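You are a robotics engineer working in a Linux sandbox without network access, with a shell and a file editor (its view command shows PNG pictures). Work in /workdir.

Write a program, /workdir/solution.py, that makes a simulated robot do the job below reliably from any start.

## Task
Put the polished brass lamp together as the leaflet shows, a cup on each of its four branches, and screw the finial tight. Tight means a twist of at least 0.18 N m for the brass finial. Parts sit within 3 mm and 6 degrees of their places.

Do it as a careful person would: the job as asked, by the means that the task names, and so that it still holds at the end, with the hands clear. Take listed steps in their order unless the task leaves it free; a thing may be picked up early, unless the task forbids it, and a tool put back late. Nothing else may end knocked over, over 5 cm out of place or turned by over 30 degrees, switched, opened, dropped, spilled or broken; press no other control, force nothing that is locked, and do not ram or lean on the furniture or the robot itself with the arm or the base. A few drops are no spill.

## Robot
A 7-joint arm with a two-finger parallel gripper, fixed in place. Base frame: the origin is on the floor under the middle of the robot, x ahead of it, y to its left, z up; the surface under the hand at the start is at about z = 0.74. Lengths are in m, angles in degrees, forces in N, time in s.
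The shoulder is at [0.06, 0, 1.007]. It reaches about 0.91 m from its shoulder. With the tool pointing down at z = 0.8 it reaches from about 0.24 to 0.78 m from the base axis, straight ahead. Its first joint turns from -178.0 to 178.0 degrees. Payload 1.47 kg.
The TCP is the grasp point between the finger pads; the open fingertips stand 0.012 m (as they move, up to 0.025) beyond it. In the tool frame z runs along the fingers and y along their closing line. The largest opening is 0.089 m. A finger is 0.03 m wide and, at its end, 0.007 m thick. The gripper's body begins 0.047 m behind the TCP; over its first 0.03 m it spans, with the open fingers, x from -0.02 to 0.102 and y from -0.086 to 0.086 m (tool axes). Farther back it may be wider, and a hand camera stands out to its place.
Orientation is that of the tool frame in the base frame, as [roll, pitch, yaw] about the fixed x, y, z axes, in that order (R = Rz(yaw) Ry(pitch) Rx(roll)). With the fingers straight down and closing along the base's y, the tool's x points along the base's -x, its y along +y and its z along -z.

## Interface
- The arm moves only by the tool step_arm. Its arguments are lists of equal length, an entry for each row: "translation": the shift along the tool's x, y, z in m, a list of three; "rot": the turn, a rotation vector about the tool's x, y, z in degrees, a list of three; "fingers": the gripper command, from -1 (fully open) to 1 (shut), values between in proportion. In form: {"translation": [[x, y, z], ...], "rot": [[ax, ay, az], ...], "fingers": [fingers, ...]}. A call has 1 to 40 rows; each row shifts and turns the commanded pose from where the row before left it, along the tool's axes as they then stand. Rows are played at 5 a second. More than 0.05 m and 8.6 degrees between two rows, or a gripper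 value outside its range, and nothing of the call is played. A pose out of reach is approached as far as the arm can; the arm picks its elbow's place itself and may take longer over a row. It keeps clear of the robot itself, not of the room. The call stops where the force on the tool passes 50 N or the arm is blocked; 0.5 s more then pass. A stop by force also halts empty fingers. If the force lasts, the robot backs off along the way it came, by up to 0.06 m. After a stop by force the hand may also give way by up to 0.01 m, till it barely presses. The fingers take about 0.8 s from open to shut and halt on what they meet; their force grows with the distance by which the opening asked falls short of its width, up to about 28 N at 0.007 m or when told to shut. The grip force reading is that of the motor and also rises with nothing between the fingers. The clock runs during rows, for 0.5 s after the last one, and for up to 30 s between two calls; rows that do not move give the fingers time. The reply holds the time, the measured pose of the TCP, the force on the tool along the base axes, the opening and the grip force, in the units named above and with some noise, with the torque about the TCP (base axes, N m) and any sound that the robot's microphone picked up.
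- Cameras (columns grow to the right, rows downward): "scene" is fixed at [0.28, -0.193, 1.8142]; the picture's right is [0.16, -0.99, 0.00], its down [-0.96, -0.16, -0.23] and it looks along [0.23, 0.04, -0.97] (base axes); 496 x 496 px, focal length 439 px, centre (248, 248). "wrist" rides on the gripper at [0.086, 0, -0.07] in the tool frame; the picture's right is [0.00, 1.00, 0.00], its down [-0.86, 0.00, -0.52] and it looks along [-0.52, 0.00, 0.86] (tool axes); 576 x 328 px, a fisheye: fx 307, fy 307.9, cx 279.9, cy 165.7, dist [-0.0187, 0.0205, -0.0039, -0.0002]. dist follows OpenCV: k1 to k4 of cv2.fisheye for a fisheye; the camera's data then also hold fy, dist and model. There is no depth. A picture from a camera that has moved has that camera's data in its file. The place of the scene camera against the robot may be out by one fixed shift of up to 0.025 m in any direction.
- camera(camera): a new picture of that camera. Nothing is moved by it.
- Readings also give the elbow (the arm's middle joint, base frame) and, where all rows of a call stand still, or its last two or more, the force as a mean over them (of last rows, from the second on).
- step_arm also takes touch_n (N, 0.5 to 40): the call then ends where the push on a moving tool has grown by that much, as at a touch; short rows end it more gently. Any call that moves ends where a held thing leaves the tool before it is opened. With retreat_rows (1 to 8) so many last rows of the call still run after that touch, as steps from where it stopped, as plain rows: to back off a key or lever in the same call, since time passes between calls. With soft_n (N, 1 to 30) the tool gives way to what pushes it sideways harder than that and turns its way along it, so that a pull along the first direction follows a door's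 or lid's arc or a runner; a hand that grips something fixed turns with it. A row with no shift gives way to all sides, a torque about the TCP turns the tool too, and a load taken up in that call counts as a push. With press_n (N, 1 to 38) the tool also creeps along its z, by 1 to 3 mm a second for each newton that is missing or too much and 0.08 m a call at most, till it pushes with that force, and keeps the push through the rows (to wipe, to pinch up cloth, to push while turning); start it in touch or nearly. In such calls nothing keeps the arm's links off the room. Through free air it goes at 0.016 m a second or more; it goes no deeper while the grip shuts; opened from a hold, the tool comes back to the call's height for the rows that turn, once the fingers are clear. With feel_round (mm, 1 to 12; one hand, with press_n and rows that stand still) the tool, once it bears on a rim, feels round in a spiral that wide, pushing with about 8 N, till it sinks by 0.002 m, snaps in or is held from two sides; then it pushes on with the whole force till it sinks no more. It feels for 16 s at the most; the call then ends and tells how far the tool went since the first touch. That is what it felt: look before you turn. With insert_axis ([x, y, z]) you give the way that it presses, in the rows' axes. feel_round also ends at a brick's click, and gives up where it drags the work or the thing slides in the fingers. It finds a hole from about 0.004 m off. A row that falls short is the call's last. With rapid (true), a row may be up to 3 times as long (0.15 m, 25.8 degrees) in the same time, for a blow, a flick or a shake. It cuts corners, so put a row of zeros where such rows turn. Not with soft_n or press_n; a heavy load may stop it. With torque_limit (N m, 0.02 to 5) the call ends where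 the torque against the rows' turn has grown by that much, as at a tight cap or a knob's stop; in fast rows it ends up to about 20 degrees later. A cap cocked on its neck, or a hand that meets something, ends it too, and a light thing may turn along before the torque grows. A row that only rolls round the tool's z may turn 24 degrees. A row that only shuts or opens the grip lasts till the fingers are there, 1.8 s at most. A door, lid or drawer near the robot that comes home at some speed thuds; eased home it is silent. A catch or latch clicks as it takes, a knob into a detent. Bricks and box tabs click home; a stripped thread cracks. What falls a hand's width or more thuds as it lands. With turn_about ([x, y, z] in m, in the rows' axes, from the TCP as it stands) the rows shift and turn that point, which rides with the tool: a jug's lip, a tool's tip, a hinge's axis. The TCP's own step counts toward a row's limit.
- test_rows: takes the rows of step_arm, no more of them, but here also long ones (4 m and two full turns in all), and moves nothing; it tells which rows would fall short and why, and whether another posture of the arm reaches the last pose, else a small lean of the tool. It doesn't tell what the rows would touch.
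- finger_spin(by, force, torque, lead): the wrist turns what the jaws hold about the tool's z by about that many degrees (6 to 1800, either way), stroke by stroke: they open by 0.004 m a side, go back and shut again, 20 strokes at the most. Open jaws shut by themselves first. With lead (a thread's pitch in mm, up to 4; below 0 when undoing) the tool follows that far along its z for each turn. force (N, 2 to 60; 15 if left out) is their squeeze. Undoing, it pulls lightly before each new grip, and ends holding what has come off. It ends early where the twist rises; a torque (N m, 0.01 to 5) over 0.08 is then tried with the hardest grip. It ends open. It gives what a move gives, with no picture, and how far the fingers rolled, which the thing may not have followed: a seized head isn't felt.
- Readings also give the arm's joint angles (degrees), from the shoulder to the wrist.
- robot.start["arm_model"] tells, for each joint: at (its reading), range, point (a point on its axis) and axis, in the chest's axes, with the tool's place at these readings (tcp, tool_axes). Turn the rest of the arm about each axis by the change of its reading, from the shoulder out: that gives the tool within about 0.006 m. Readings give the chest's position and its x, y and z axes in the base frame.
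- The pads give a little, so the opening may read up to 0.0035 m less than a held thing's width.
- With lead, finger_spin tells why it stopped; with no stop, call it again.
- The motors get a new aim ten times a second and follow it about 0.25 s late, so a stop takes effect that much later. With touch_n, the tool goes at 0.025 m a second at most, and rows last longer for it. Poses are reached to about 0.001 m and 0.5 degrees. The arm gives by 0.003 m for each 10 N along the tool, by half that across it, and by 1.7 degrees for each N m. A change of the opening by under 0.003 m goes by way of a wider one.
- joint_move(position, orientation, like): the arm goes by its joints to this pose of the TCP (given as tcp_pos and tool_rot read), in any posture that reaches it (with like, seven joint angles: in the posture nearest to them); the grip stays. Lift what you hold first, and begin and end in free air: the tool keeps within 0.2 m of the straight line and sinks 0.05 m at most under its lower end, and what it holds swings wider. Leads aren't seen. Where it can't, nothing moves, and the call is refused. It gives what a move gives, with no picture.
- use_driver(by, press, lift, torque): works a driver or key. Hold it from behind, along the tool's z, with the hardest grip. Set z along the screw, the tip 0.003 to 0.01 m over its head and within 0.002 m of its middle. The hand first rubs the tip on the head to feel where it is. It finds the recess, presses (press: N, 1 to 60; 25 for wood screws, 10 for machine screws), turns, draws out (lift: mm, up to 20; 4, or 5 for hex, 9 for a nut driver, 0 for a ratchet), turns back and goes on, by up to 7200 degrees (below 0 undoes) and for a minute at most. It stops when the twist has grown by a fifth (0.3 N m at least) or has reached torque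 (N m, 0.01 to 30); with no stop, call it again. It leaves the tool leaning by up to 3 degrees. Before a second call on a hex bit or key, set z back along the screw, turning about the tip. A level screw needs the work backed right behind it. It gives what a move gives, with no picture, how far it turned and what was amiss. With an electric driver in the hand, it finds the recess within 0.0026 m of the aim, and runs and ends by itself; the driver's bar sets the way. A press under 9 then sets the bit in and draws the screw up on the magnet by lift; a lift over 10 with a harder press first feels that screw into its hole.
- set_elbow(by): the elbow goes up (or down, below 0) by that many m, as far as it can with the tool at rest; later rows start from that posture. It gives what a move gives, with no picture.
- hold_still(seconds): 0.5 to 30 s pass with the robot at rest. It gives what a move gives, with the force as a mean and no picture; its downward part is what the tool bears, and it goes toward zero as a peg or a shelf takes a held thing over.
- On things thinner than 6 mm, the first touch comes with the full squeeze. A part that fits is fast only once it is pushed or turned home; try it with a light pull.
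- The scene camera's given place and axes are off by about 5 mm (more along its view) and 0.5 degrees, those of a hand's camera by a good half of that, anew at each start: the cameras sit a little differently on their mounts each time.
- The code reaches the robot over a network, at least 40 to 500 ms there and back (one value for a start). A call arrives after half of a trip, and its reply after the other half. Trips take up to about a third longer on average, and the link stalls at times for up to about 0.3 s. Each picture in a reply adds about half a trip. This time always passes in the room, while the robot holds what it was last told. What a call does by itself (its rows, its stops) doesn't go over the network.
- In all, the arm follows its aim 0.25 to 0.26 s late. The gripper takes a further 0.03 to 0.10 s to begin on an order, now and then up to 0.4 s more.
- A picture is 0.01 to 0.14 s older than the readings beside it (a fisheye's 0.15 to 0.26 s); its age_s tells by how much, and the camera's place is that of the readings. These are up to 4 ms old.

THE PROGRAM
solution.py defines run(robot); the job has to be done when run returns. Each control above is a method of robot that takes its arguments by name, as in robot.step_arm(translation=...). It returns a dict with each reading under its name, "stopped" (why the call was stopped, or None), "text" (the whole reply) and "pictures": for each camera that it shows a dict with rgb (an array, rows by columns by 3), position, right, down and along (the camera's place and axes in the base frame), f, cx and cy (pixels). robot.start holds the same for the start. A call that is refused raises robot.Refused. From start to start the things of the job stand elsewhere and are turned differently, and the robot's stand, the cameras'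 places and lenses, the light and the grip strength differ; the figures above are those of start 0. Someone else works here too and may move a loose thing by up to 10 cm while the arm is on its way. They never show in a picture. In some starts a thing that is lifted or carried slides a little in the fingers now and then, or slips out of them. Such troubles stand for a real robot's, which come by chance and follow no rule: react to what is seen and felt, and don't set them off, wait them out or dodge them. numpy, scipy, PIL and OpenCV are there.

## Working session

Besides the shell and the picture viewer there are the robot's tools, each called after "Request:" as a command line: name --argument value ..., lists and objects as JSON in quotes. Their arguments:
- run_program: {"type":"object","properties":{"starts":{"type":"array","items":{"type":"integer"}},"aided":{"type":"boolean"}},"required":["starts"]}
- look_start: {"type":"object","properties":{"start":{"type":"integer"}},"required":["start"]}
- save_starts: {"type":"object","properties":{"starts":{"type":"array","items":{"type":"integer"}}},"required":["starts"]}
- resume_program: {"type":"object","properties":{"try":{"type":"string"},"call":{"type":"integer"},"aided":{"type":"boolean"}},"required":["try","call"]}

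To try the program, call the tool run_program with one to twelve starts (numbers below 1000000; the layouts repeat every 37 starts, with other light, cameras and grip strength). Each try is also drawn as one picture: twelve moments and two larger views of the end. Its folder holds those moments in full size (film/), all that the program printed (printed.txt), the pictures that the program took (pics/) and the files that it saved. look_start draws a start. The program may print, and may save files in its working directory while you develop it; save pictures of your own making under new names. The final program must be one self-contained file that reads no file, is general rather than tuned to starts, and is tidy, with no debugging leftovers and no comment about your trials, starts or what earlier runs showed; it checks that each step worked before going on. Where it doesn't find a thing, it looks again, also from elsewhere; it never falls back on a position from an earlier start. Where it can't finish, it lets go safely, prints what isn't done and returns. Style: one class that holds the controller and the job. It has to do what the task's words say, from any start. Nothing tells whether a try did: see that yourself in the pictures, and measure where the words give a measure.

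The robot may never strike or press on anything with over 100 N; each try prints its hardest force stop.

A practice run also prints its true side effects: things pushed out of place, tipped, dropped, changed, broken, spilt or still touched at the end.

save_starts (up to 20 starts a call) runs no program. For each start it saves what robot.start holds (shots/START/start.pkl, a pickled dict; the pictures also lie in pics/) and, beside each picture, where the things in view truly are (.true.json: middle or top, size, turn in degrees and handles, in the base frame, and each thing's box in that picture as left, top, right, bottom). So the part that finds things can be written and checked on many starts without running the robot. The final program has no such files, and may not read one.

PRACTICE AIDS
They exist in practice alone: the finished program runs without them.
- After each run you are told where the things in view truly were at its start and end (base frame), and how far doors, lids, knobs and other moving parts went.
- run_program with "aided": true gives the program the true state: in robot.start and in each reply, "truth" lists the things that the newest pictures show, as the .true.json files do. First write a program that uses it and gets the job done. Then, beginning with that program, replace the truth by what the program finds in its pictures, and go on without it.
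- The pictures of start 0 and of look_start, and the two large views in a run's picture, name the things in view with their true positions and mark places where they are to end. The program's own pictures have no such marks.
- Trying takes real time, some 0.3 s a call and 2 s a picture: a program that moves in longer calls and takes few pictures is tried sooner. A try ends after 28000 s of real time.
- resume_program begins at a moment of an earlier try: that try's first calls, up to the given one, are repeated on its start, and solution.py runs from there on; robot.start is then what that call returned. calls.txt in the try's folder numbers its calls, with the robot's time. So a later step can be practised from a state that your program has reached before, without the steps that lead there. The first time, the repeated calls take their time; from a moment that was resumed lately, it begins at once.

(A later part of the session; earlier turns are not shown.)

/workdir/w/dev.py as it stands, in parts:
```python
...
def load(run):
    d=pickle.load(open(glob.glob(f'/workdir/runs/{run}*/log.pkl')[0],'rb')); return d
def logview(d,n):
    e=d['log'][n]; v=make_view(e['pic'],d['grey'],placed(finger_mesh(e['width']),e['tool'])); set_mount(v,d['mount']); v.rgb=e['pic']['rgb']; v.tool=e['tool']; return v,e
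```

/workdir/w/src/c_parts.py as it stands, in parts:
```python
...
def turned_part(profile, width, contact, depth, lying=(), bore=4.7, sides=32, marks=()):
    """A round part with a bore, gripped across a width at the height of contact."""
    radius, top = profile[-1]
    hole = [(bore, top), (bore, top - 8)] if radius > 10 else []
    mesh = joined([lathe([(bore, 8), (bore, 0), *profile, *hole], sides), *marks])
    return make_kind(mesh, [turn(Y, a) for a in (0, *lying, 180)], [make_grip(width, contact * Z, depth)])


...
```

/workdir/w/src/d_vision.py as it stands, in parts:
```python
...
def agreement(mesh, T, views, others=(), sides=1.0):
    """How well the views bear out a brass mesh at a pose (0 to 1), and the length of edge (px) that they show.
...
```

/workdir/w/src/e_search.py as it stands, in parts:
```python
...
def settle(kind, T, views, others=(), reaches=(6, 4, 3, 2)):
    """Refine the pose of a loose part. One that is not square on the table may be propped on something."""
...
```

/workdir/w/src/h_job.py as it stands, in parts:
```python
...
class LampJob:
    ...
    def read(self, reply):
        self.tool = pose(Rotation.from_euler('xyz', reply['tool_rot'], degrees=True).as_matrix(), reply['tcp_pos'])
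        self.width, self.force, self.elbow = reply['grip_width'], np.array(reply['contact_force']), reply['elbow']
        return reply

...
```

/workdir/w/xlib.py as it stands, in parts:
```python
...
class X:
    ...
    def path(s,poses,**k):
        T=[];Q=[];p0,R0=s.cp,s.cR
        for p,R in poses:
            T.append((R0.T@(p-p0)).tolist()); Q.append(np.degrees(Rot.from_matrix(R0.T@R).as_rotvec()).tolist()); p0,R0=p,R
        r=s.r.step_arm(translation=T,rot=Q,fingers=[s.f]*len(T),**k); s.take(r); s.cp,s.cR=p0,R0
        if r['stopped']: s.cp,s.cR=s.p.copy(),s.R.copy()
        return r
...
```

```bash
cd /workdir/w; sed -n 1,330p src/h_job.py
```

```text
# ---------------------------------------------------------------- the job

class LampJob:
    """The robot's controller and the job. A step that did not work raises RuntimeError."""

    def __init__(self, robot):
        self.robot = robot
        self.arm = make_arm(robot.start)
        self.fingers = -1.0
        self.grey = None
        self.mount = np.zeros(7)
        self.lamp, self.loose, self.fixtures, self.failed = [], [], [], []
        self.outline = None
        self.held = None
        self.read(robot.start)

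    # ------------------------------------------------------------ moving

    def read(self, reply):
        self.tool = pose(Rotation.from_euler('xyz', reply['tool_rot'], degrees=True).as_matrix(), reply['tcp_pos'])
        self.width, self.force, self.elbow = reply['grip_width'], np.array(reply['contact_force']), reply['elbow']
        return reply

    def play(self, steps, **options):
        """Play rows given as poses relative to the tool. Tells why they were stopped."""
        reply = self.read(self.robot.step_arm(
            translation=[s[:3, 3].tolist() for s in steps], rot=[rotation_vector(s).tolist() for s in steps],
            fingers=[self.fingers] * len(steps), **options))
        if self.held and not self.holding():
            raise RuntimeError(f'the {self.held.name} has slipped out of the fingers')
        return reply['stopped'] or ''

    def move(self, poses, **options):
        """Take the tool through poses. False if a touch (touch_n) ended the move early."""
        end = poses[-1]
        while poses:
            path = [self.tool]
            for T in poses:
                path += straight(path[-1], T, 0.048, 8.4)
            played, poses = path[:41], path[41:]
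            stop = self.play([inverse(a) @ b for a, b in zip(played, played[1:])], **options)
            if 'as much as was asked' in stop:
                return False
            if 'left the tool' in stop:
                poses = path[1 + np.argmin([np.dot(apart(self.tool, T), (200, 1)) for T in played[:-1]]):]
            elif stop:
                raise RuntimeError(stop)
        if np.greater(apart(self.tool, end), (0.02, 5)).any():
            raise RuntimeError('the arm fell short of its aim')
        return True

    def trim(self, aim):
        """Take out what is left of the arm's error at a pose."""
        for _ in range(3):
            if np.less(apart(self.tool, aim), (0.35 * MM, 0.35)).all():
                break
            self.move([aim])

    def grip(self, width):
        self.fingers = float(np.clip(1 - 2 * width / OPEN, -1, 1))
        self.play([pose()])

    def holding(self):
        return self.held is not None and self.width > 0.5 * self.held.hold.grip.width

    def world(self, skip=None, lamp=None):
        return make_world(self.arm, without((lamp or self.lamp) + self.loose, [skip]), self.fixtures, self.failed)

    def climb(self):
        """Rise to the level at which the hand and its load are above everything."""
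        points = laden(self.held.hold) if self.held else hand_corners(hand_boxes(0, self.width))
        self.move(rise(self.tool, points, self.world().level))
        sag = postures(self.arm, [self.tool])[2][0, 0, 2] - self.elbow[2]
        if sag > 0.025:
            self.read(self.robot.set_elbow(by=sag))

    def travel(self, way_in):
        self.climb()
        self.move(swing(self.tool, way_in[0]) + way_in[1:])

    def home(self):
        """Rise high over the table and take up the plain elbow-up posture there."""
        self.move(straight(self.tool, within_reach(shift(Z * max(1.13 - self.tool[2, 3], 0)) @ self.tool)))
        azimuth = float(np.clip(polar(self.tool)[0], -52, 78))
        home = from_polar(azimuth, 0.46, 0.123, 0, 0, 0)
        try:
            self.read(self.robot.joint_move(position=home[:3, 3].tolist(), orientation=[180, 0, azimuth],
                                            like=postures(self.arm, [home])[1][0].tolist()))
        except self.robot.Refused:
            self.move(swing(self.tool, home))

    # ------------------------------------------------------------ seeing

    def picture(self):
        time.sleep(0.3)
        return self.robot.camera(camera='wrist')['pictures']['wrist'], placed(finger_mesh(self.width), self.tool)

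    def view(self, picture, fingers):
        view = make_view(picture, self.grey, fingers)
        set_mount(view, self.mount)
        return view

    def look(self):
        return self.view(*self.picture())

    def tour(self, stations):
        """Views from a row of poses high over the table."""
        self.fingers, shots = -1.0, []
        for station in stations:
            self.move(swing(self.tool, within_reach(station)))
            shots.append(self.picture())
        if self.grey is None:
            self.grey = table_colour([picture for picture, _ in shots])
        return [self.view(*shot) for shot in shots]

    def table_views(self, azimuths):
        """Views of the near part of the table on the way out and of the far part on the way back."""
        azimuths = sorted(azimuths, reverse=bool(polar(self.tool)[0] > np.mean(azimuths)))
        return self.tour([from_polar(a, 0.46, 0.083, 0, 0, 0) for a in azimuths]
                         + [from_polar(a, 0.52, 0.07, 0, -38, 0) for a in azimuths[::-1]])

    def lamp_views(self):
        """Views from all round the top of the lamp."""
        azimuth, radius = polar(self.lamp[0].pose)[:2]
        height = self.world().level + 0.02 - SHOULDER[2]
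        spins = sorted((-135, -45, 45, 135), reverse=bool(polar(self.tool)[5] > 0))
        return self.tour([from_polar(azimuth, radius, height, 0, 0, spin) for spin in spins])

    def bodies(self, skip):
        """Faces of the lamp's parts and of the held one, which may hide others."""
        parts = without(self.lamp + ([self.held] if self.held else []), skip)
        return [apply(part.pose, part.kind.mesh.faces) for part in parts]

    def track(self, parts, views, slack, reaches=(9, 5, 3, 2)):
        """Refit some parts of the lamp as one body. Tells how well and with how much edge the views bear them out."""
        mesh, others = assembly(parts), self.bodies(parts)
        T = fit(mesh, pose(), views, slack, reaches, others, pivot=parts[0].pose[:3, 3])
        for part in parts:
            part.pose = T @ part.pose
        return agreement(mesh, T, views, others)

    def crown(self):
        """The ring, which may turn on the rod, and what it carries."""
        return [part for part in self.lamp if part.name in ('branch ring', 'branch', 'cup')]

    def find_crown(self, views):
        """Find the crown at whatever turn it stands."""
        if crown := self.crown():
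            mesh, others, centre = assembly(crown), self.bodies(crown), crown[0].pose[:3, 3]
            widest = 45 if len(crown) == 1 else 180
            angle = max(range(-widest, widest, 3),
                        key=lambda a: agreement(mesh, turn(Z, a, centre), views, others)[0] - abs(a) / 20000)
            for part in crown:
                part.pose = turn(Z, angle, centre) @ part.pose
            self.track(crown, views, (0.7, 0.7, 0.01, 0.01, 0.01, 3), (5, 3, 2))

    def find_lamp(self, views):
        """Refit the lamp where it was or where a wide disc of brass is seen, whichever fits best."""
        results, poses = [], [part.pose for part in self.lamp]
        for place in [poses[0][:3, 3]] * bool(self.mount.any()) + list(large_discs(views)):
            for part, T in zip(self.lamp, poses):
                part.pose = shift(place - poses[0][:3, 3]) @ T
            close = best_views(views, place + 0.05 * Z)
            quality = self.track(self.lamp, close, (10, 10, 0.01, 0.01, 0.01, 0.01), (12, 8, 5, 3, 2))[0]
            results.append((quality, [part.pose for part in self.lamp]))
        quality, poses = max(results, key=lambda r: r[0])
        for part, T in zip(self.lamp, poses):
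            part.pose = T
        if quality < 0.2:
            raise RuntimeError('the lamp is not to be seen')

    def calibrate(self, views):
        """Find how the camera sits on its mount, from views of the bare foot and its rod."""
        for reach in (12, 8, 5, 3, 2, 2):
            self.mount = calibrate(self.mount, [(self.lamp[0], views)], reach)
        for view in views:
            set_mount(view, self.mount)

    def survey(self, wide=False):
        """Find the lamp, the rack, the leaflet and every loose part."""
        views = self.table_views(range(-65, 105, 21) if wide else range(-52, 79, 26))
        leaflet = find_leaflet(views)
        for view in views:
            cover(view, leaflet, 4)
        self.fixtures = [cloud(leaflet, 0.012), cloud(ROBOT_BASE, 0.02)]
        self.lamp = self.lamp or [Record(name='foot', kind=KINDS['foot'], pose=shift(Z * TABLE))]
        self.find_lamp(views)
        if not self.mount.any():
            self.calibrate(views + self.lamp_views())
        elif len(self.lamp) > 1:
            self.inspect()
        self.fixtures.append(cloud(find_rack(views), 4 * MM))
        for view in views:
            cover(view, assembly(self.lamp), 3)
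        wanted = self.missing()
        self.loose = name_parts(list(find_parts(views, sorted(set(wanted)))), wanted)
        if self.outline is None and len(self.loose) > 3:
            self.outline = ConvexHull([part.pose[:2, 3] for part in self.loose]).equations

    def sight(self, part, reaches):
        """Refit a loose part in a new picture."""
        view, others = self.look(), self.bodies([part])
        part.pose = settle(part.kind, part.pose, [view], others, reaches)
        if agreement(part.kind.mesh, part.pose, [view], others)[0] < 0.26:
            raise RuntimeError(f'the {part.name} is not where it was seen')

    def find_in_hand(self, view):
        """Refit the held part. False if the view does not bear it out."""
        part = self.held
        part.pose, quality = refit_held(part.hold, self.tool, view, self.bodies([part]))
        part.hold.pose = inverse(self.tool) @ part.pose
        return quality > 0.2

    def sight_work(self, goal):
        """Refit the held part and the place on the lamp that it is to go to, in one picture."""
        view = self.look()
        held = self.find_in_hand(view)
        quality, length = self.track(self.lamp, [view], (3, 3, 0.01, 0.01, 0.01, 0.01))
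        if quality < 0.2 and length > 300:
            raise RuntimeError('the lamp is not where it was seen')
        if goal.base is not self.lamp[0]:
            self.track(self.crown(), [view], (0.5, 0.5, 0.01, 0.01, 0.01, 1.5))
        if goal.base.name == 'branch':
            self.track([goal.base], [view], (0.3, 0.3, 0.3, 0.5, 0.7, 1.5), (4, 3, 2))
        return held

    def seated(self, part, views):
        """Whether the views show a part of the lamp in its place."""
        aim = part.goal.base.pose @ part.goal.offset
        aim = aim @ turn(Z, heading((inverse(aim) @ part.pose)[:, 0]) * part.kind.round)
        part.pose = aim if part.kind.round else aim @ turn(Y, 3)
        quality, _ = self.track([part], views, (0.7, 0.7, 3, 2, 2, 3 if 'branch' in part.name else 0.05))
        part.seen = quality > 0.28 and np.less(apart(aim, part.pose), (3.5 * MM, 12 if 'branch' in part.name else 6)).all()
        if part.kind.round or not part.seen:
            part.pose = aim @ turn(Z, heading((inverse(aim) @ part.pose)[:, 0]))
        return part.seen

    def inspect(self):
        """Look the lamp over, and strike off the parts that are not in their places."""
        self.climb()
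        views = self.lamp_views()
        self.track(self.lamp, views, (3, 3, 0.01, 0.01, 0.01, 0.01))
        self.find_crown(views)
        doubtful = [part for part in self.lamp[1:] if part.name in ('branch', 'cup') or not part.seen]
        gone = [part for part in doubtful if not self.seated(part, views)]
        self.lamp = without(self.lamp, gone + [part for part in self.lamp[1:] if any(part.goal.base is g for g in gone)])
        return not gone

    # ------------------------------------------------------------ handling

    def pick(self, part, grasp):
        """Take a part by a planned grasp and lift it. False if a close look calls for a new plan."""
        hold = grasp.hold
        self.fingers = float(1 - 2 * hold.grip.opened / OPEN)
        self.travel(grasp.way_in)
        self.sight(part, (12, 8, 5, 3, 2))
        aim = part.pose @ inverse(hold.pose)
        if np.greater(apart(aim, grasp.tool), (0.008, 12)).any():
            return False
        self.failed.append(grasp.tool)
        if not self.move(way_out(aim, hold)[-2::-1] + [aim @ shift(-Z * 4 * MM)], touch_n=5):
            raise RuntimeError(f'the hand met something on its way to the {part.name}')
        self.sight(part, (6, 4, 3, 2))
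        aim = part.pose @ inverse(hold.pose)
        self.trim(aim @ shift(-Z * 2 * MM))
        self.move([aim], touch_n=5)
        self.grip(0)
        in_tool = inverse(self.tool) @ part.pose
        hold.pose = shift(-Y * apply(in_tool, hold.grip.contact)) @ in_tool
        if not 0.85 * hold.grip.width - 2 * MM < self.width < hold.grip.width + 4.5 * MM:
            raise RuntimeError(f'the fingers did not close on the {part.name}')
        self.held, self.loose, self.lamp = part, without(self.loose, [part]), without(self.lamp, [part])
        part.hold, part.goal, part.seen, part.origin = hold, None, False, part.pose
        self.move(straight(self.tool, shift(Z * 0.024) @ self.tool, 0.01))
        self.climb()
        if not self.find_in_hand(self.look()):
            raise RuntimeError(f'the {part.name} is not in the fingers as planned')
        self.failed.pop()
        return True

    def height_over(self, goal):
        """How far the held part is above its goal."""
        return self.tool[2, 3] - tool_at(self.held.hold, goal, 0)[2, 3]

    def engage(self, goal):
        """Bring the held part's hole or peg onto its mate, feeling for it where it does not go straight in."""
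        hold, hover = self.held.hold, goal.travel + 4 * MM
        if not self.sight_work(goal):
            raise RuntimeError(f'the {self.held.name} is not in the fingers as it was')
        self.move([tool_at(hold, goal, goal.travel + 0.02)])
        if self.move(straight(self.tool, tool_at(hold, goal, hover), 5 * MM), touch_n=3):
            self.sight_work(goal)
            self.trim(tool_at(hold, goal, hover))
            self.move(straight(self.tool, shift(-Z * 11 * MM) @ self.tool, 3 * MM), touch_n=3)
        start = self.tool[:2, 3]
        if self.height_over(goal) > goal.travel - 4 * MM:
            self.play([pose()] * 3, press_n=4, feel_round=3, insert_axis=(-self.tool[2, :3]).tolist())
        return self.height_over(goal) < goal.travel - 4 * MM and norm(self.tool[:2, 3] - start) < 5.5 * MM

    def lower(self, goal, height, touch):
        """Slide the held part down to a height over its goal, giving way to side forces, or until it bears."""
        line, stalls = self.tool[:2, 3], 0
        while (above := self.height_over(goal)) > height + 0.7 * MM and stalls < 2:
            side = self.force[:2]
            if norm(side) > 1.5:
                line = self.tool[:2, 3] + np.clip(side * 0.2 * MM, -MM, MM)
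            near = above < 0.012
            aim = tool_at(self.held.hold, goal, height if near else max(height, above - 0.03, 0.008))
            aim[:2, 3] = line
            free = self.move(straight(self.tool, aim, 2.5 * MM if near else 0.01), touch_n=touch)
            if not free and self.height_over(goal) < 3 * MM:
                break
            stalls += self.height_over(goal) > above - MM

    def pivot(self, goal, last):
        """Swing the hand about the pads to a pitch while the rod holds the part upright, so that the rod passes the palm."""
        hold = self.held.hold
        level = max(pivot_height(hold, goal), 0)
        self.lower(goal, level, 12)
        if (short := level - self.height_over(goal)) > 3 * MM:
            self.move([shift(Z * short) @ self.tool])
        contact, axis = apply(self.tool @ hold.pose, hold.grip.contact), self.tool[:3, 1]
        angle = last - pitch(hold)
        beyond = angle + np.sign(angle) * (0.5 + np.degrees(1.8 * MM / hold.kind.height))
        angles = [*np.linspace(0, beyond, int(abs(beyond) / 4) + 2)[1:], angle]
        self.move([turn(axis, a, contact) @ self.tool for a in angles])
        self.held.hold = pitched(hold, last)

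    def tighten(self):
        """Screw the finial down until it takes the twist."""
```

```bash
cd /workdir/w; sed -n 331,800p src/h_job.py
```

```text
        for _ in range(6):
            reply = self.read(self.robot.finger_spin(by=1800, force=20, torque=0.3, lead=1.25))
            print(reply['text'][reply['text'].index('chest axes'):], reply['stopped'], list(reply), self.tool[2, 3])
            if 'twist' in reply['text']:
                return
        raise RuntimeError('the finial does not get tight')

    def let_go(self):
        """Open the fingers and draw the hand back."""
        part, self.held = self.held, None
        part.pose = self.tool @ part.hold.pose
        self.grip(part.hold.grip.opened)
        self.move(straight(self.tool, self.tool @ shift(-Z * 0.04), 0.02))
        return part

    def set_on_table(self, goal):
        part = self.held
        self.find_in_hand(self.look())
        self.trim(tool_at(part.hold, goal, 0.016))
        self.lower(goal, -0.012, 2 + part.kind.weight)
        self.loose.append(self.let_go())
        part.pose = rested(part.kind, part.pose)

    def set_on_lamp(self, goal, last_pitch):
        part = self.held
        part.goal, on_rod = goal, goal.base is self.lamp[0]
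        for _ in range(3):
            if self.engage(goal):
                if on_rod:
                    break
                self.lower(goal, -7 * MM, 4 + part.kind.weight)
                if abs(self.height_over(goal)) < 3.5 * MM:
                    break
            self.move(straight(self.tool, shift(Z * (goal.travel + goal.standoff - self.height_over(goal))) @ self.tool, 0.01))
        else:
            raise RuntimeError(f'the {part.name} does not go on')
        try:
            if last_pitch:
                self.pivot(goal, last_pitch)
            if on_rod:
                self.lower(goal, -7 * MM, 4 + part.kind.weight)
            if part.name == 'finial':
                self.tighten()
        finally:
            self.lamp.append(self.let_go())
            part.pose[:3, 3] = (goal.base.pose @ goal.offset)[:3, 3]
        if not self.seated(part, [self.look()]) and not self.inspect():
            raise RuntimeError(f'the {part.name} is not seen in its place')

    def place(self, placing):
        """Bring the held part to the goal of a planned placing and leave it there."""
        self.travel(placing.way_in)
        if placing.goal.travel:
            self.set_on_lamp(placing.goal, placing.pitch)
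        else:
            self.set_on_table(placing.goal)

    def put_down(self):
        """Leave the held part on the table: upright if the hand allows it, at worst where it was taken."""
        part, world = self.held, self.world()
        part.goal = None
        for rest in part.kind.rests:
            if placing := plan_placing(world, part.hold, table_goals(world, self.outline, rest)):
                return self.place(placing)
        goal = make_goal(Record(pose=part.origin), pose())
        self.place(Record(goal=goal, way_in=rise(tool_at(part.hold, goal, 0.03), laden(part.hold), world.level)[::-1]))

    # ------------------------------------------------------------ the steps

    def missing(self):
        names = list(STEPS)
        for part in self.lamp[1:]:
            names.remove(part.name)
        return names

    def transfer(self, part, goals):
        """Set about bringing a part to one of some goals. False if there is no way to."""
        world = self.world(skip=part)
        grasp = plan_transfer(world, part, goals)
        if grasp and self.pick(part, grasp):
            if placing := plan_placing(world, part.hold, goals):
                self.place(placing)
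            else:
                self.put_down()
        return grasp is not None

    def relocate(self, part):
        """Move a part, the same side up, to a free spot within easy reach."""
        part.moves = getattr(part, 'moves', 0) + 1
        world = self.world(part, lamp_to_come(self.lamp, 'cup'))
        return part.moves < 4 and self.transfer(part, table_goals(world, self.outline, nearest_rest(part.kind, part.pose)))

    def free_socket(self, part):
        """Move a branch on the lamp that keeps the hand from mounting another one. False if none is in the way."""
        mounted = [other for other in self.lamp if other.name == part.name == 'branch']
        bare = without(self.lamp, mounted)
        grasp = mounted and plan_transfer(self.world(part, bare), part, lamp_goals(bare, 'branch'))
        if not grasp:
            return False

        def clear(T):
            return norm(apply(T, CUP_SEAT) - apply(grasp.placing.way_in[-1], -0.03 * Z)) > 0.15

        sockets = [goal for goal in lamp_goals(self.lamp, 'branch') if clear(goal.base.pose @ goal.offset)]
        return any(self.transfer(other, sockets) or self.relocate(other) for other in mounted if not clear(other.pose))

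    def make_way(self):
        """Move the parts that the growing lamp would put out of reach."""
        for part in [part for part in self.loose if part.name in STEPS[STEPS.index('branch'):]]:
            world = self.world(part, lamp_to_come(self.lamp, part.name))
            if not plan_transfer(world, part, [make_goal(Record(pose=part.pose), pose())]):
                self.relocate(part)

    def mount_part(self, name):
        """Put a part of this name on the lamp, or else move it or a neighbour so that this can be done."""
        parts = sorted((part for part in self.loose if part.name == name),
                       key=lambda part: (lean(part.pose) < 45, -norm(part.pose[:2, 3])))
        if not parts:
            raise RuntimeError(f'no {name} is to be seen')
        gaps = [(min(apart(other.pose, part.pose)[0] for part in parts), other) for other in self.loose if other.name]
        nearby = [other for gap, other in sorted(gaps, key=lambda g: g[0]) if gap < 0.17]
        if not (any(self.transfer(part, lamp_goals(self.lamp, name)) or self.free_socket(part) or self.relocate(part) for part in parts)
                or any(map(self.relocate, without(nearby, parts)))):
            raise RuntimeError(f'there is no way to take the {name}')

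    def clear_hand(self):
        """Get the hand empty and above everything."""
        if self.holding():
            self.climb()
            self.put_down()
        elif self.held:
            part, self.held = self.held, None
            if part.goal:
                part.pose = part.goal.base.pose @ part.goal.offset
                self.lamp.append(part)
        if self.lamp and self.tool[2, 3] < 1.04:
            if self.fingers > 0.99:
                self.grip(self.width + 0.012)
            self.move(straight(self.tool, self.tool @ shift(-Z * 0.03), 0.02))
            self.climb()
        self.home()

    def run(self):
        troubles, known = 0, False
        for _ in range(70):
            try:
                if not known:
                    self.clear_hand()
                    if troubles > 6:
                        break
                    self.survey(wide=troubles % 2 == 0 and troubles > 0)
                    if len(self.crown()) < 2:
                        self.make_way()
                    known = True
                elif missing := self.missing():
                    self.mount_part(missing[0])
                    troubles *= len(self.missing()) == len(missing)
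                elif known := self.inspect():
                    break
            except (RuntimeError, self.robot.Refused) as trouble:
                print('Trouble:', trouble)
                troubles, known = troubles + 1, False
        print('Not done: ' + ', '.join(self.missing()) if self.missing() else 'The lamp is assembled.')


def run(robot):
    LampJob(robot).run()
```

```bash
cd /workdir/w; python - <<'E'
s=open('dev.py').read()
s=s.replace("d=pickle.load(open(glob.glob(f'/workdir/runs/{run}*/log.pkl')[0],'rb')); return d","f=f'/workdir/runs/{run}/log.pkl'\n    return pickle.load(open(f if os.path.exists(f) else glob.glob(f'/workdir/runs/{run}*/log.pkl')[0],'rb'))")
open('dev.py','w').write(s)
E
cat fin.py; cat show.py; ls /workdir/runs; grep -n "finial" /workdir/runs/018_start2/printed.txt | cut -c1-220 | head -40
```

```text
exec(open('/workdir/w/dev.py').read())
ims=[]
for run,n in [('018_start2',116),('018_start10',400),('018_start10',401),('018_start3',331),('018_start3',332)]:
    d=load(run); v,e=logview(d,n); T=[T for nm,T in e['marks'][0][1] if nm=='finial'][0]; m=KINDS['finial'].mesh; l=contour(m,T,v)
    px=contour_pixels(l,T,v)[0]; s=np.ptp(px,axis=0).max()*1.25; c=(px.min(0)+px.max(0))/2
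    a=overlay(v,[(l,T)],360/s,(s+.01,s+.01),c); l0=Record(points=np.zeros((1,3))+9,along=np.ones((1,3)),outer=[0]); b=overlay(v,[(l0,pose())],360/s,(s+.01,s+.01),c); ims.append(np.vstack([a[:360,:360],b[:360,:360]]))
sheet(ims,5)
# show.py run n n n ... [z=zoom] [raw] [c=cols]
exec(open('/workdir/w/dev.py').read())
a=sys.argv[2:]; o=dict(x.split('=') for x in a if '=' in x); ns=[int(x) for x in a if x.isdigit()]
d=load(sys.argv[1]); ims=[]; z=float(o.get('z',1.4))
for n in ns:
    v,e=logview(d,n)
    things=[] if 'raw' in a or not e['marks'] else [(KINDS[nm].mesh,T) for nm,T in e['marks'][int(o.get('m',-1))][1] if nm]
    items=[(contour(m,T,v,[apply(T2,m2.faces) for m2,T2 in things if T2 is not T and norm((T-T2)[:3,3])<0.25]),T) for m,T in things]; items=[i for i in items if len(i[0].points)]
    box=[int(x) for x in o.get('box','0,0,576,328').split(',')]
    size=(box[2]-box[0],box[3]-box[1]); at=np.array([box[0]+box[2],box[1]+box[3]])/2
    if not items: items=[(Record(points=np.zeros((1,3)),along=np.ones((1,3)),outer=[0]),pose())]
    im=overlay(v,items,z,size,at); cv2.putText(im,f'#{n} t{e["t"]:.0f}',(4,16),0,0.55,(255,255,255),1); ims.append(im)
sheet(ims,int(o.get('c',min(2,len(ims)))))
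003_start0
004_start0
005_start0
006_start10
007_start0
008_start0
009_start3
010_start19
011_start10
011_start13
011_start2
011_start26
012_start19
013_start19
013_start56
013_start93
014_start19
015_start19
015_start29
016_start19
017_start19
017_start29
017_start31
017_start5
018_start10
018_start2
018_start20
018_start27
018_start3
018_start31
5:     58.4 #15 survey large dish 402,24 0 q59; small dish 326,-246 0 q68; branch ring 600,65 0 q58; collar 363,166 0 q60; cup 714,-547 0 q50; branch 534,-407 81 q52; cup 488,-573 0 q54; cup 283,-431 0 q60; branch 618,-5
261:    746.9 #91 survey small dish 326,-246 0 q65; cup 488,-573 0 q53; cup 283,-431 0 q57; cup 522,61 0 q70; cup 367,-382 0 q62; finial 447,-671 0 q46; branch 380,120 4 q44; branch 421,-40 4 q44; slim stem 583,-70 0 q70
342:==  967.3 PICK finial [ 446.6 -670.6  740. ] ln0.0 hd0 grip 32 pitch 20 cost 1.27 [-60.04   0.77  -0.23   0.01 -20.     0.04]
343:    976.0 #116 sight finial [ 446.6 -670.3  740. ] ln0.0 hd0 q[23] | true oil cup d[-42.4 -97.3  16. ] tilt 0 EXC
344:Trouble: the finial is not where it was seen
361:   1038.2 #132 survey cup 488,-574 0 q53; cup 282,-431 0 q58; cup 521,60 0 q69; cup 367,-382 0 q63; finial 447,-671 0 q42 
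362:== 1038.2 PICK finial [ 446.8 -670.7  740. ] ln0.0 hd0 grip 32 pitch 20 cost 1.27 [-60.03   0.77  -0.23   0.01 -20.     0.03]
363:   1077.5 #133 sight finial [ 446.3 -670.3  740. ] ln0.0 hd-0 q[23] | true oil cup d[-42.7 -97.3  16. ] tilt 0 EXC
364:Trouble: the finial is not where it was seen
380:   1149.7 #155 survey cup 488,-574 0 q58; cup 367,-382 0 q69; cup 522,61 0 q70; cup 284,-431 0 q44; finial 447,-671 0 q46 
381:== 1149.7 PICK finial [ 446.6 -671.1  740. ] ln0.0 hd0 grip 32 pitch 20 cost 1.27 [-60.06   0.77  -0.23   0.02 -20.     0.06]
382:   1188.2 #156 sight finial [ 446.4 -670.5  740. ] ln0.0 hd0 q[25] | true oil cup d[-42.6 -97.5  16. ] tilt 0 EXC
383:Trouble: the finial is not where it was seen
399:   1250.1 #172 survey cup 489,-574 0 q55; cup 282,-431 0 q59; cup 522,60 0 q71; cup 367,-382 0 q64; finial 447,-671 0 q45 
400:== 1250.1 PICK finial [ 446.6 -670.7  740. ] ln0.0 hd0 grip 32 pitch 20 cost 1.27 [-60.04   0.77  -0.23   0.01 -20.     0.04]
401:   1288.3 #173 sight finial [ 446.5 -670.2  740. ] ln0.0 hd0 q[24] | true oil cup d[-42.5 -97.2  16. ] tilt 0 EXC
402:Trouble: the finial is not where it was seen
418:   1364.6 #195 survey cup 488,-574 0 q58; cup 367,-382 0 q69; cup 522,60 0 q69; cup 282,-431 0 q60; finial 447,-671 0 q47 
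419:== 1364.6 PICK finial [ 446.5 -671.1  740. ] ln0.0 hd0 grip 32 pitch 20 cost 1.27 [-60.06   0.77  -0.23   0.02 -20.     0.06]
420:   1403.0 #196 sight finial [ 446.6 -670.3  740. ] ln0.0 hd-0 q[24] | true oil cup d[-42.4 -97.3  16. ] tilt 0 EXC
421:Trouble: the finial is not where it was seen
437:   1465.2 #212 survey cup 489,-574 0 q54; cup 283,-431 0 q54; cup 521,61 0 q70; cup 367,-382 0 q63; finial 447,-671 0 q45 
438:== 1465.2 PICK finial [ 446.9 -670.7  740. ] ln0.0 hd0 grip 32 pitch 20 cost 1.27 [-60.02   0.77  -0.23   0.01 -20.     0.02]
439:   1503.7 #213 sight finial [ 446.4 -670.3  740. ] ln0.0 hd0 q[24] | true oil cup d[-42.6 -97.3  16. ] tilt 0 EXC
440:Trouble: the finial is not where it was seen
456:   1582.3 #235 survey cup 488,-573 0 q56; cup 366,-382 0 q69; cup 283,-431 0 q53; cup 522,60 0 q71; finial 446,-671 0 q42 
457:== 1582.3 PICK finial [ 446.2 -670.6  740. ] ln0.0 hd-0 grip 32 pitch 20 cost 1.27 [-60.06   0.77  -0.23   0.02 -20.     0.06]
458:   1620.8 #236 sight finial [ 446.3 -670.3  740. ] ln0.0 hd0 q[24] | true oil cup d[-42.7 -97.3  16. ] tilt 0 EXC
459:Trouble: the finial is not where it was seen
460:Not done: finial, cup, cup, cup, cup
```

```bash
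cd /workdir/w; OMP_NUM_THREADS=1 python fin.py
```

```text
(no output)
```

View /workdir/w/m0.png

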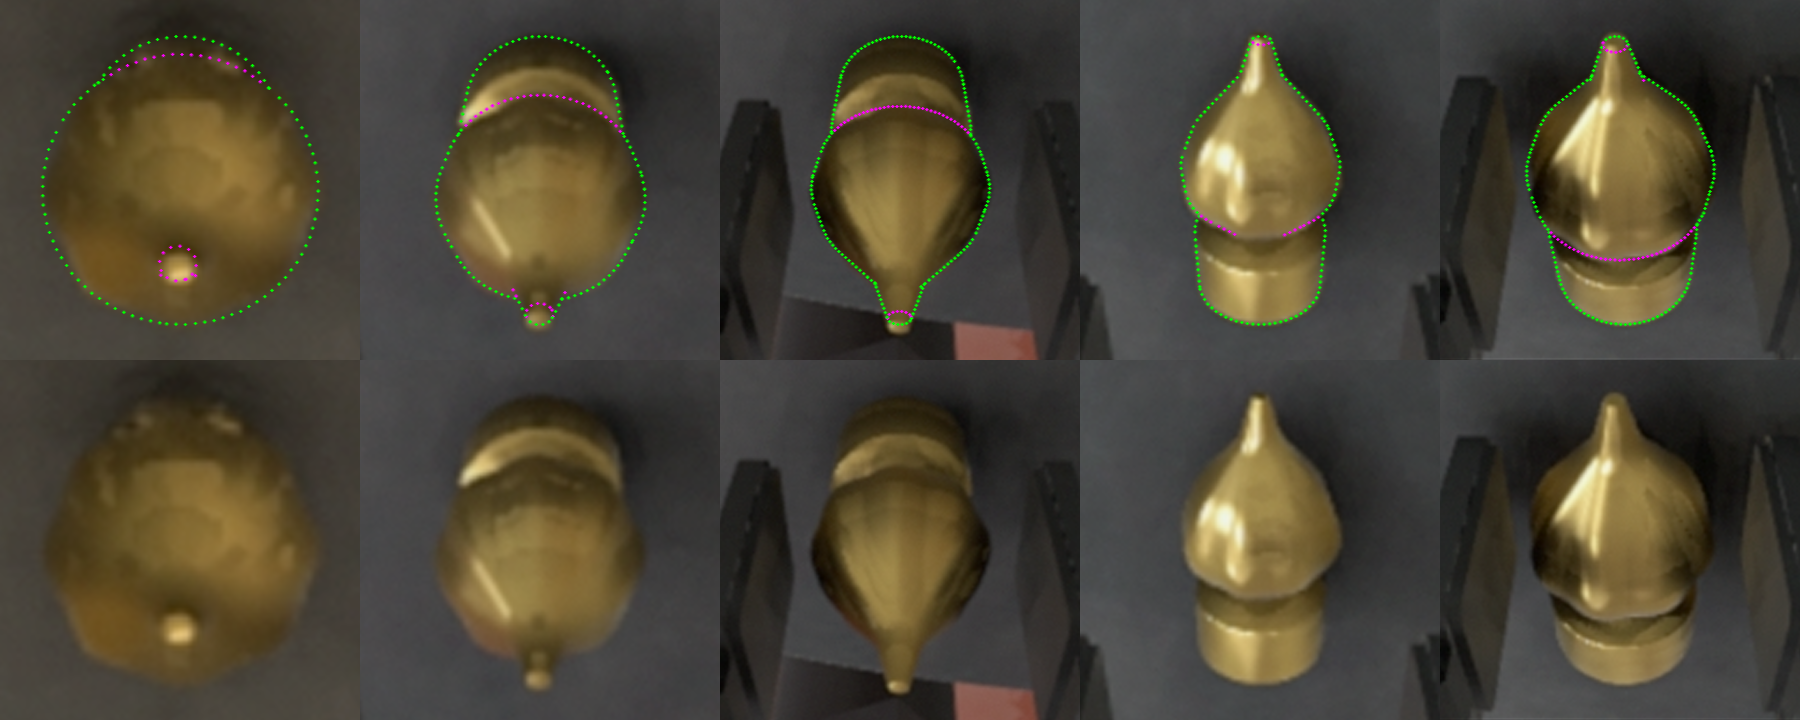

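```bash
cd /workdir/w; grep -H "^time" /workdir/runs/01[78]*/printed.txt; wc -l /workdir/runs/018*/calls.txt; cat > fin2.py <<'E'
exec(open('/workdir/w/dev.py').read())
cases=[]
for run in ['017_start19','017_start29','017_start31','017_start5','018_start2','018_start20','018_start27','018_start31','018_start10','018_start3']:
    try: d=load(run)
    except Exception: continue
    import re
    ns=[int(m.group(1)) for m in re.finditer(r'#(\d+) sight finial',open(f'/workdir/runs/{run}/printed.txt').read())][:4]
    for n in ns[:(2 if run=='018_start2' else 4)]:
        v,e=logview(d,n); T=[T for nm,T in e['marks'][0][1] if nm=='finial']
        if T: cases.append((run,n,v,T[0]))
print([(c[0][4:],c[1]) for c in cases])
for s in (1,0.985,0.97,0.955):
  for top in (60,61):
    k=turned_part([(13.6, 0), (14, 15.3), (8.4, 19.2), (15.4*s, 26.7), (16.1*s, 32.8), (13.6*s, 39.8), (4.2, 52), (1.8, top)],32, 31, 14, lying=(86,), bore=4)
    q=[agreement(k.mesh,settle(k,T,[v]),[v])[0] for _,_,v,T in cases]
    print(s,top,np.round(np.mean(q),3),(np.array(q)*100).astype(int))
E
OMP_NUM_THREADS=1 python fin2.py
```

```text
/workdir/runs/017_start19/printed.txt:time 663.9 cpu 141 
/workdir/runs/017_start29/printed.txt:time 1077.2 cpu 253 
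/workdir/runs/017_start31/printed.txt:time 1462.7 cpu 273 
/workdir/runs/017_start5/printed.txt:time 1291.7 cpu 179 
/workdir/runs/018_start10/printed.txt:time 3207.3 cpu 1018 
/workdir/runs/018_start2/printed.txt:time 1629.0 cpu 473 
/workdir/runs/018_start20/printed.txt:time 1348.6 cpu 277 
/workdir/runs/018_start27/printed.txt:time 1651.4 cpu 328 
/workdir/runs/018_start3/printed.txt:time 2508.0 cpu 610 
/workdir/runs/018_start31/printed.txt:time 1335.5 cpu 274 
  1564 /workdir/runs/018_start10/calls.txt
   798 /workdir/runs/018_start2/calls.txt
   561 /workdir/runs/018_start20/calls.txt
   673 /workdir/runs/018_start27/calls.txt
  1386 /workdir/runs/018_start3/calls.txt
   576 /workdir/runs/018_start31/calls.txt
  5558 total
[('start5', 118), ('start5', 119), ('start2', 116), ('start2', 133), ('start20', 94), ('start20', 95), ('start27', 133), ('start27', 134), ('start31', 92), ('start31', 93), ('start31', 96), ('start31', 97), ('start10', 210), ('start10', 211), ('start10', 214), ('start10', 215), ('start3', 108), ('start3', 109), ('start3', 126), ('start3', 127)]
1 60 0.348 [37 41 23 23 35 29 37 38 27 31 37 34 30 33 35 35 42 38 46 35]
1 61 0.349 [37 42 23 25 36 29 36 38 27 31 37 35 31 32 35 36 43 38 45 30]
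0.985 60 0.352 [38 38 25 25 37 28 40 40 29 30 38 34 31 31 37 35 42 37 45 34]
0.985 61 0.355 [38 40 25 26 39 28 40 41 28 30 39 35 32 30 38 36 43 36 44 29]
0.97 60 0.338 [35 34 27 25 38 28 39 39 28 27 38 34 29 28 35 33 39 35 43 32]
0.97 61 0.341 [37 35 27 25 40 28 40 40 28 29 40 33 30 28 36 34 40 34 41 27]
0.955 60 0.309 [30 29 26 22 35 27 36 36 26 26 35 32 27 26 31 29 33 33 41 29]
0.955 61 0.313 [33 29 26 23 36 27 37 36 26 26 37 31 28 26 33 30 36 32 39 24]
```

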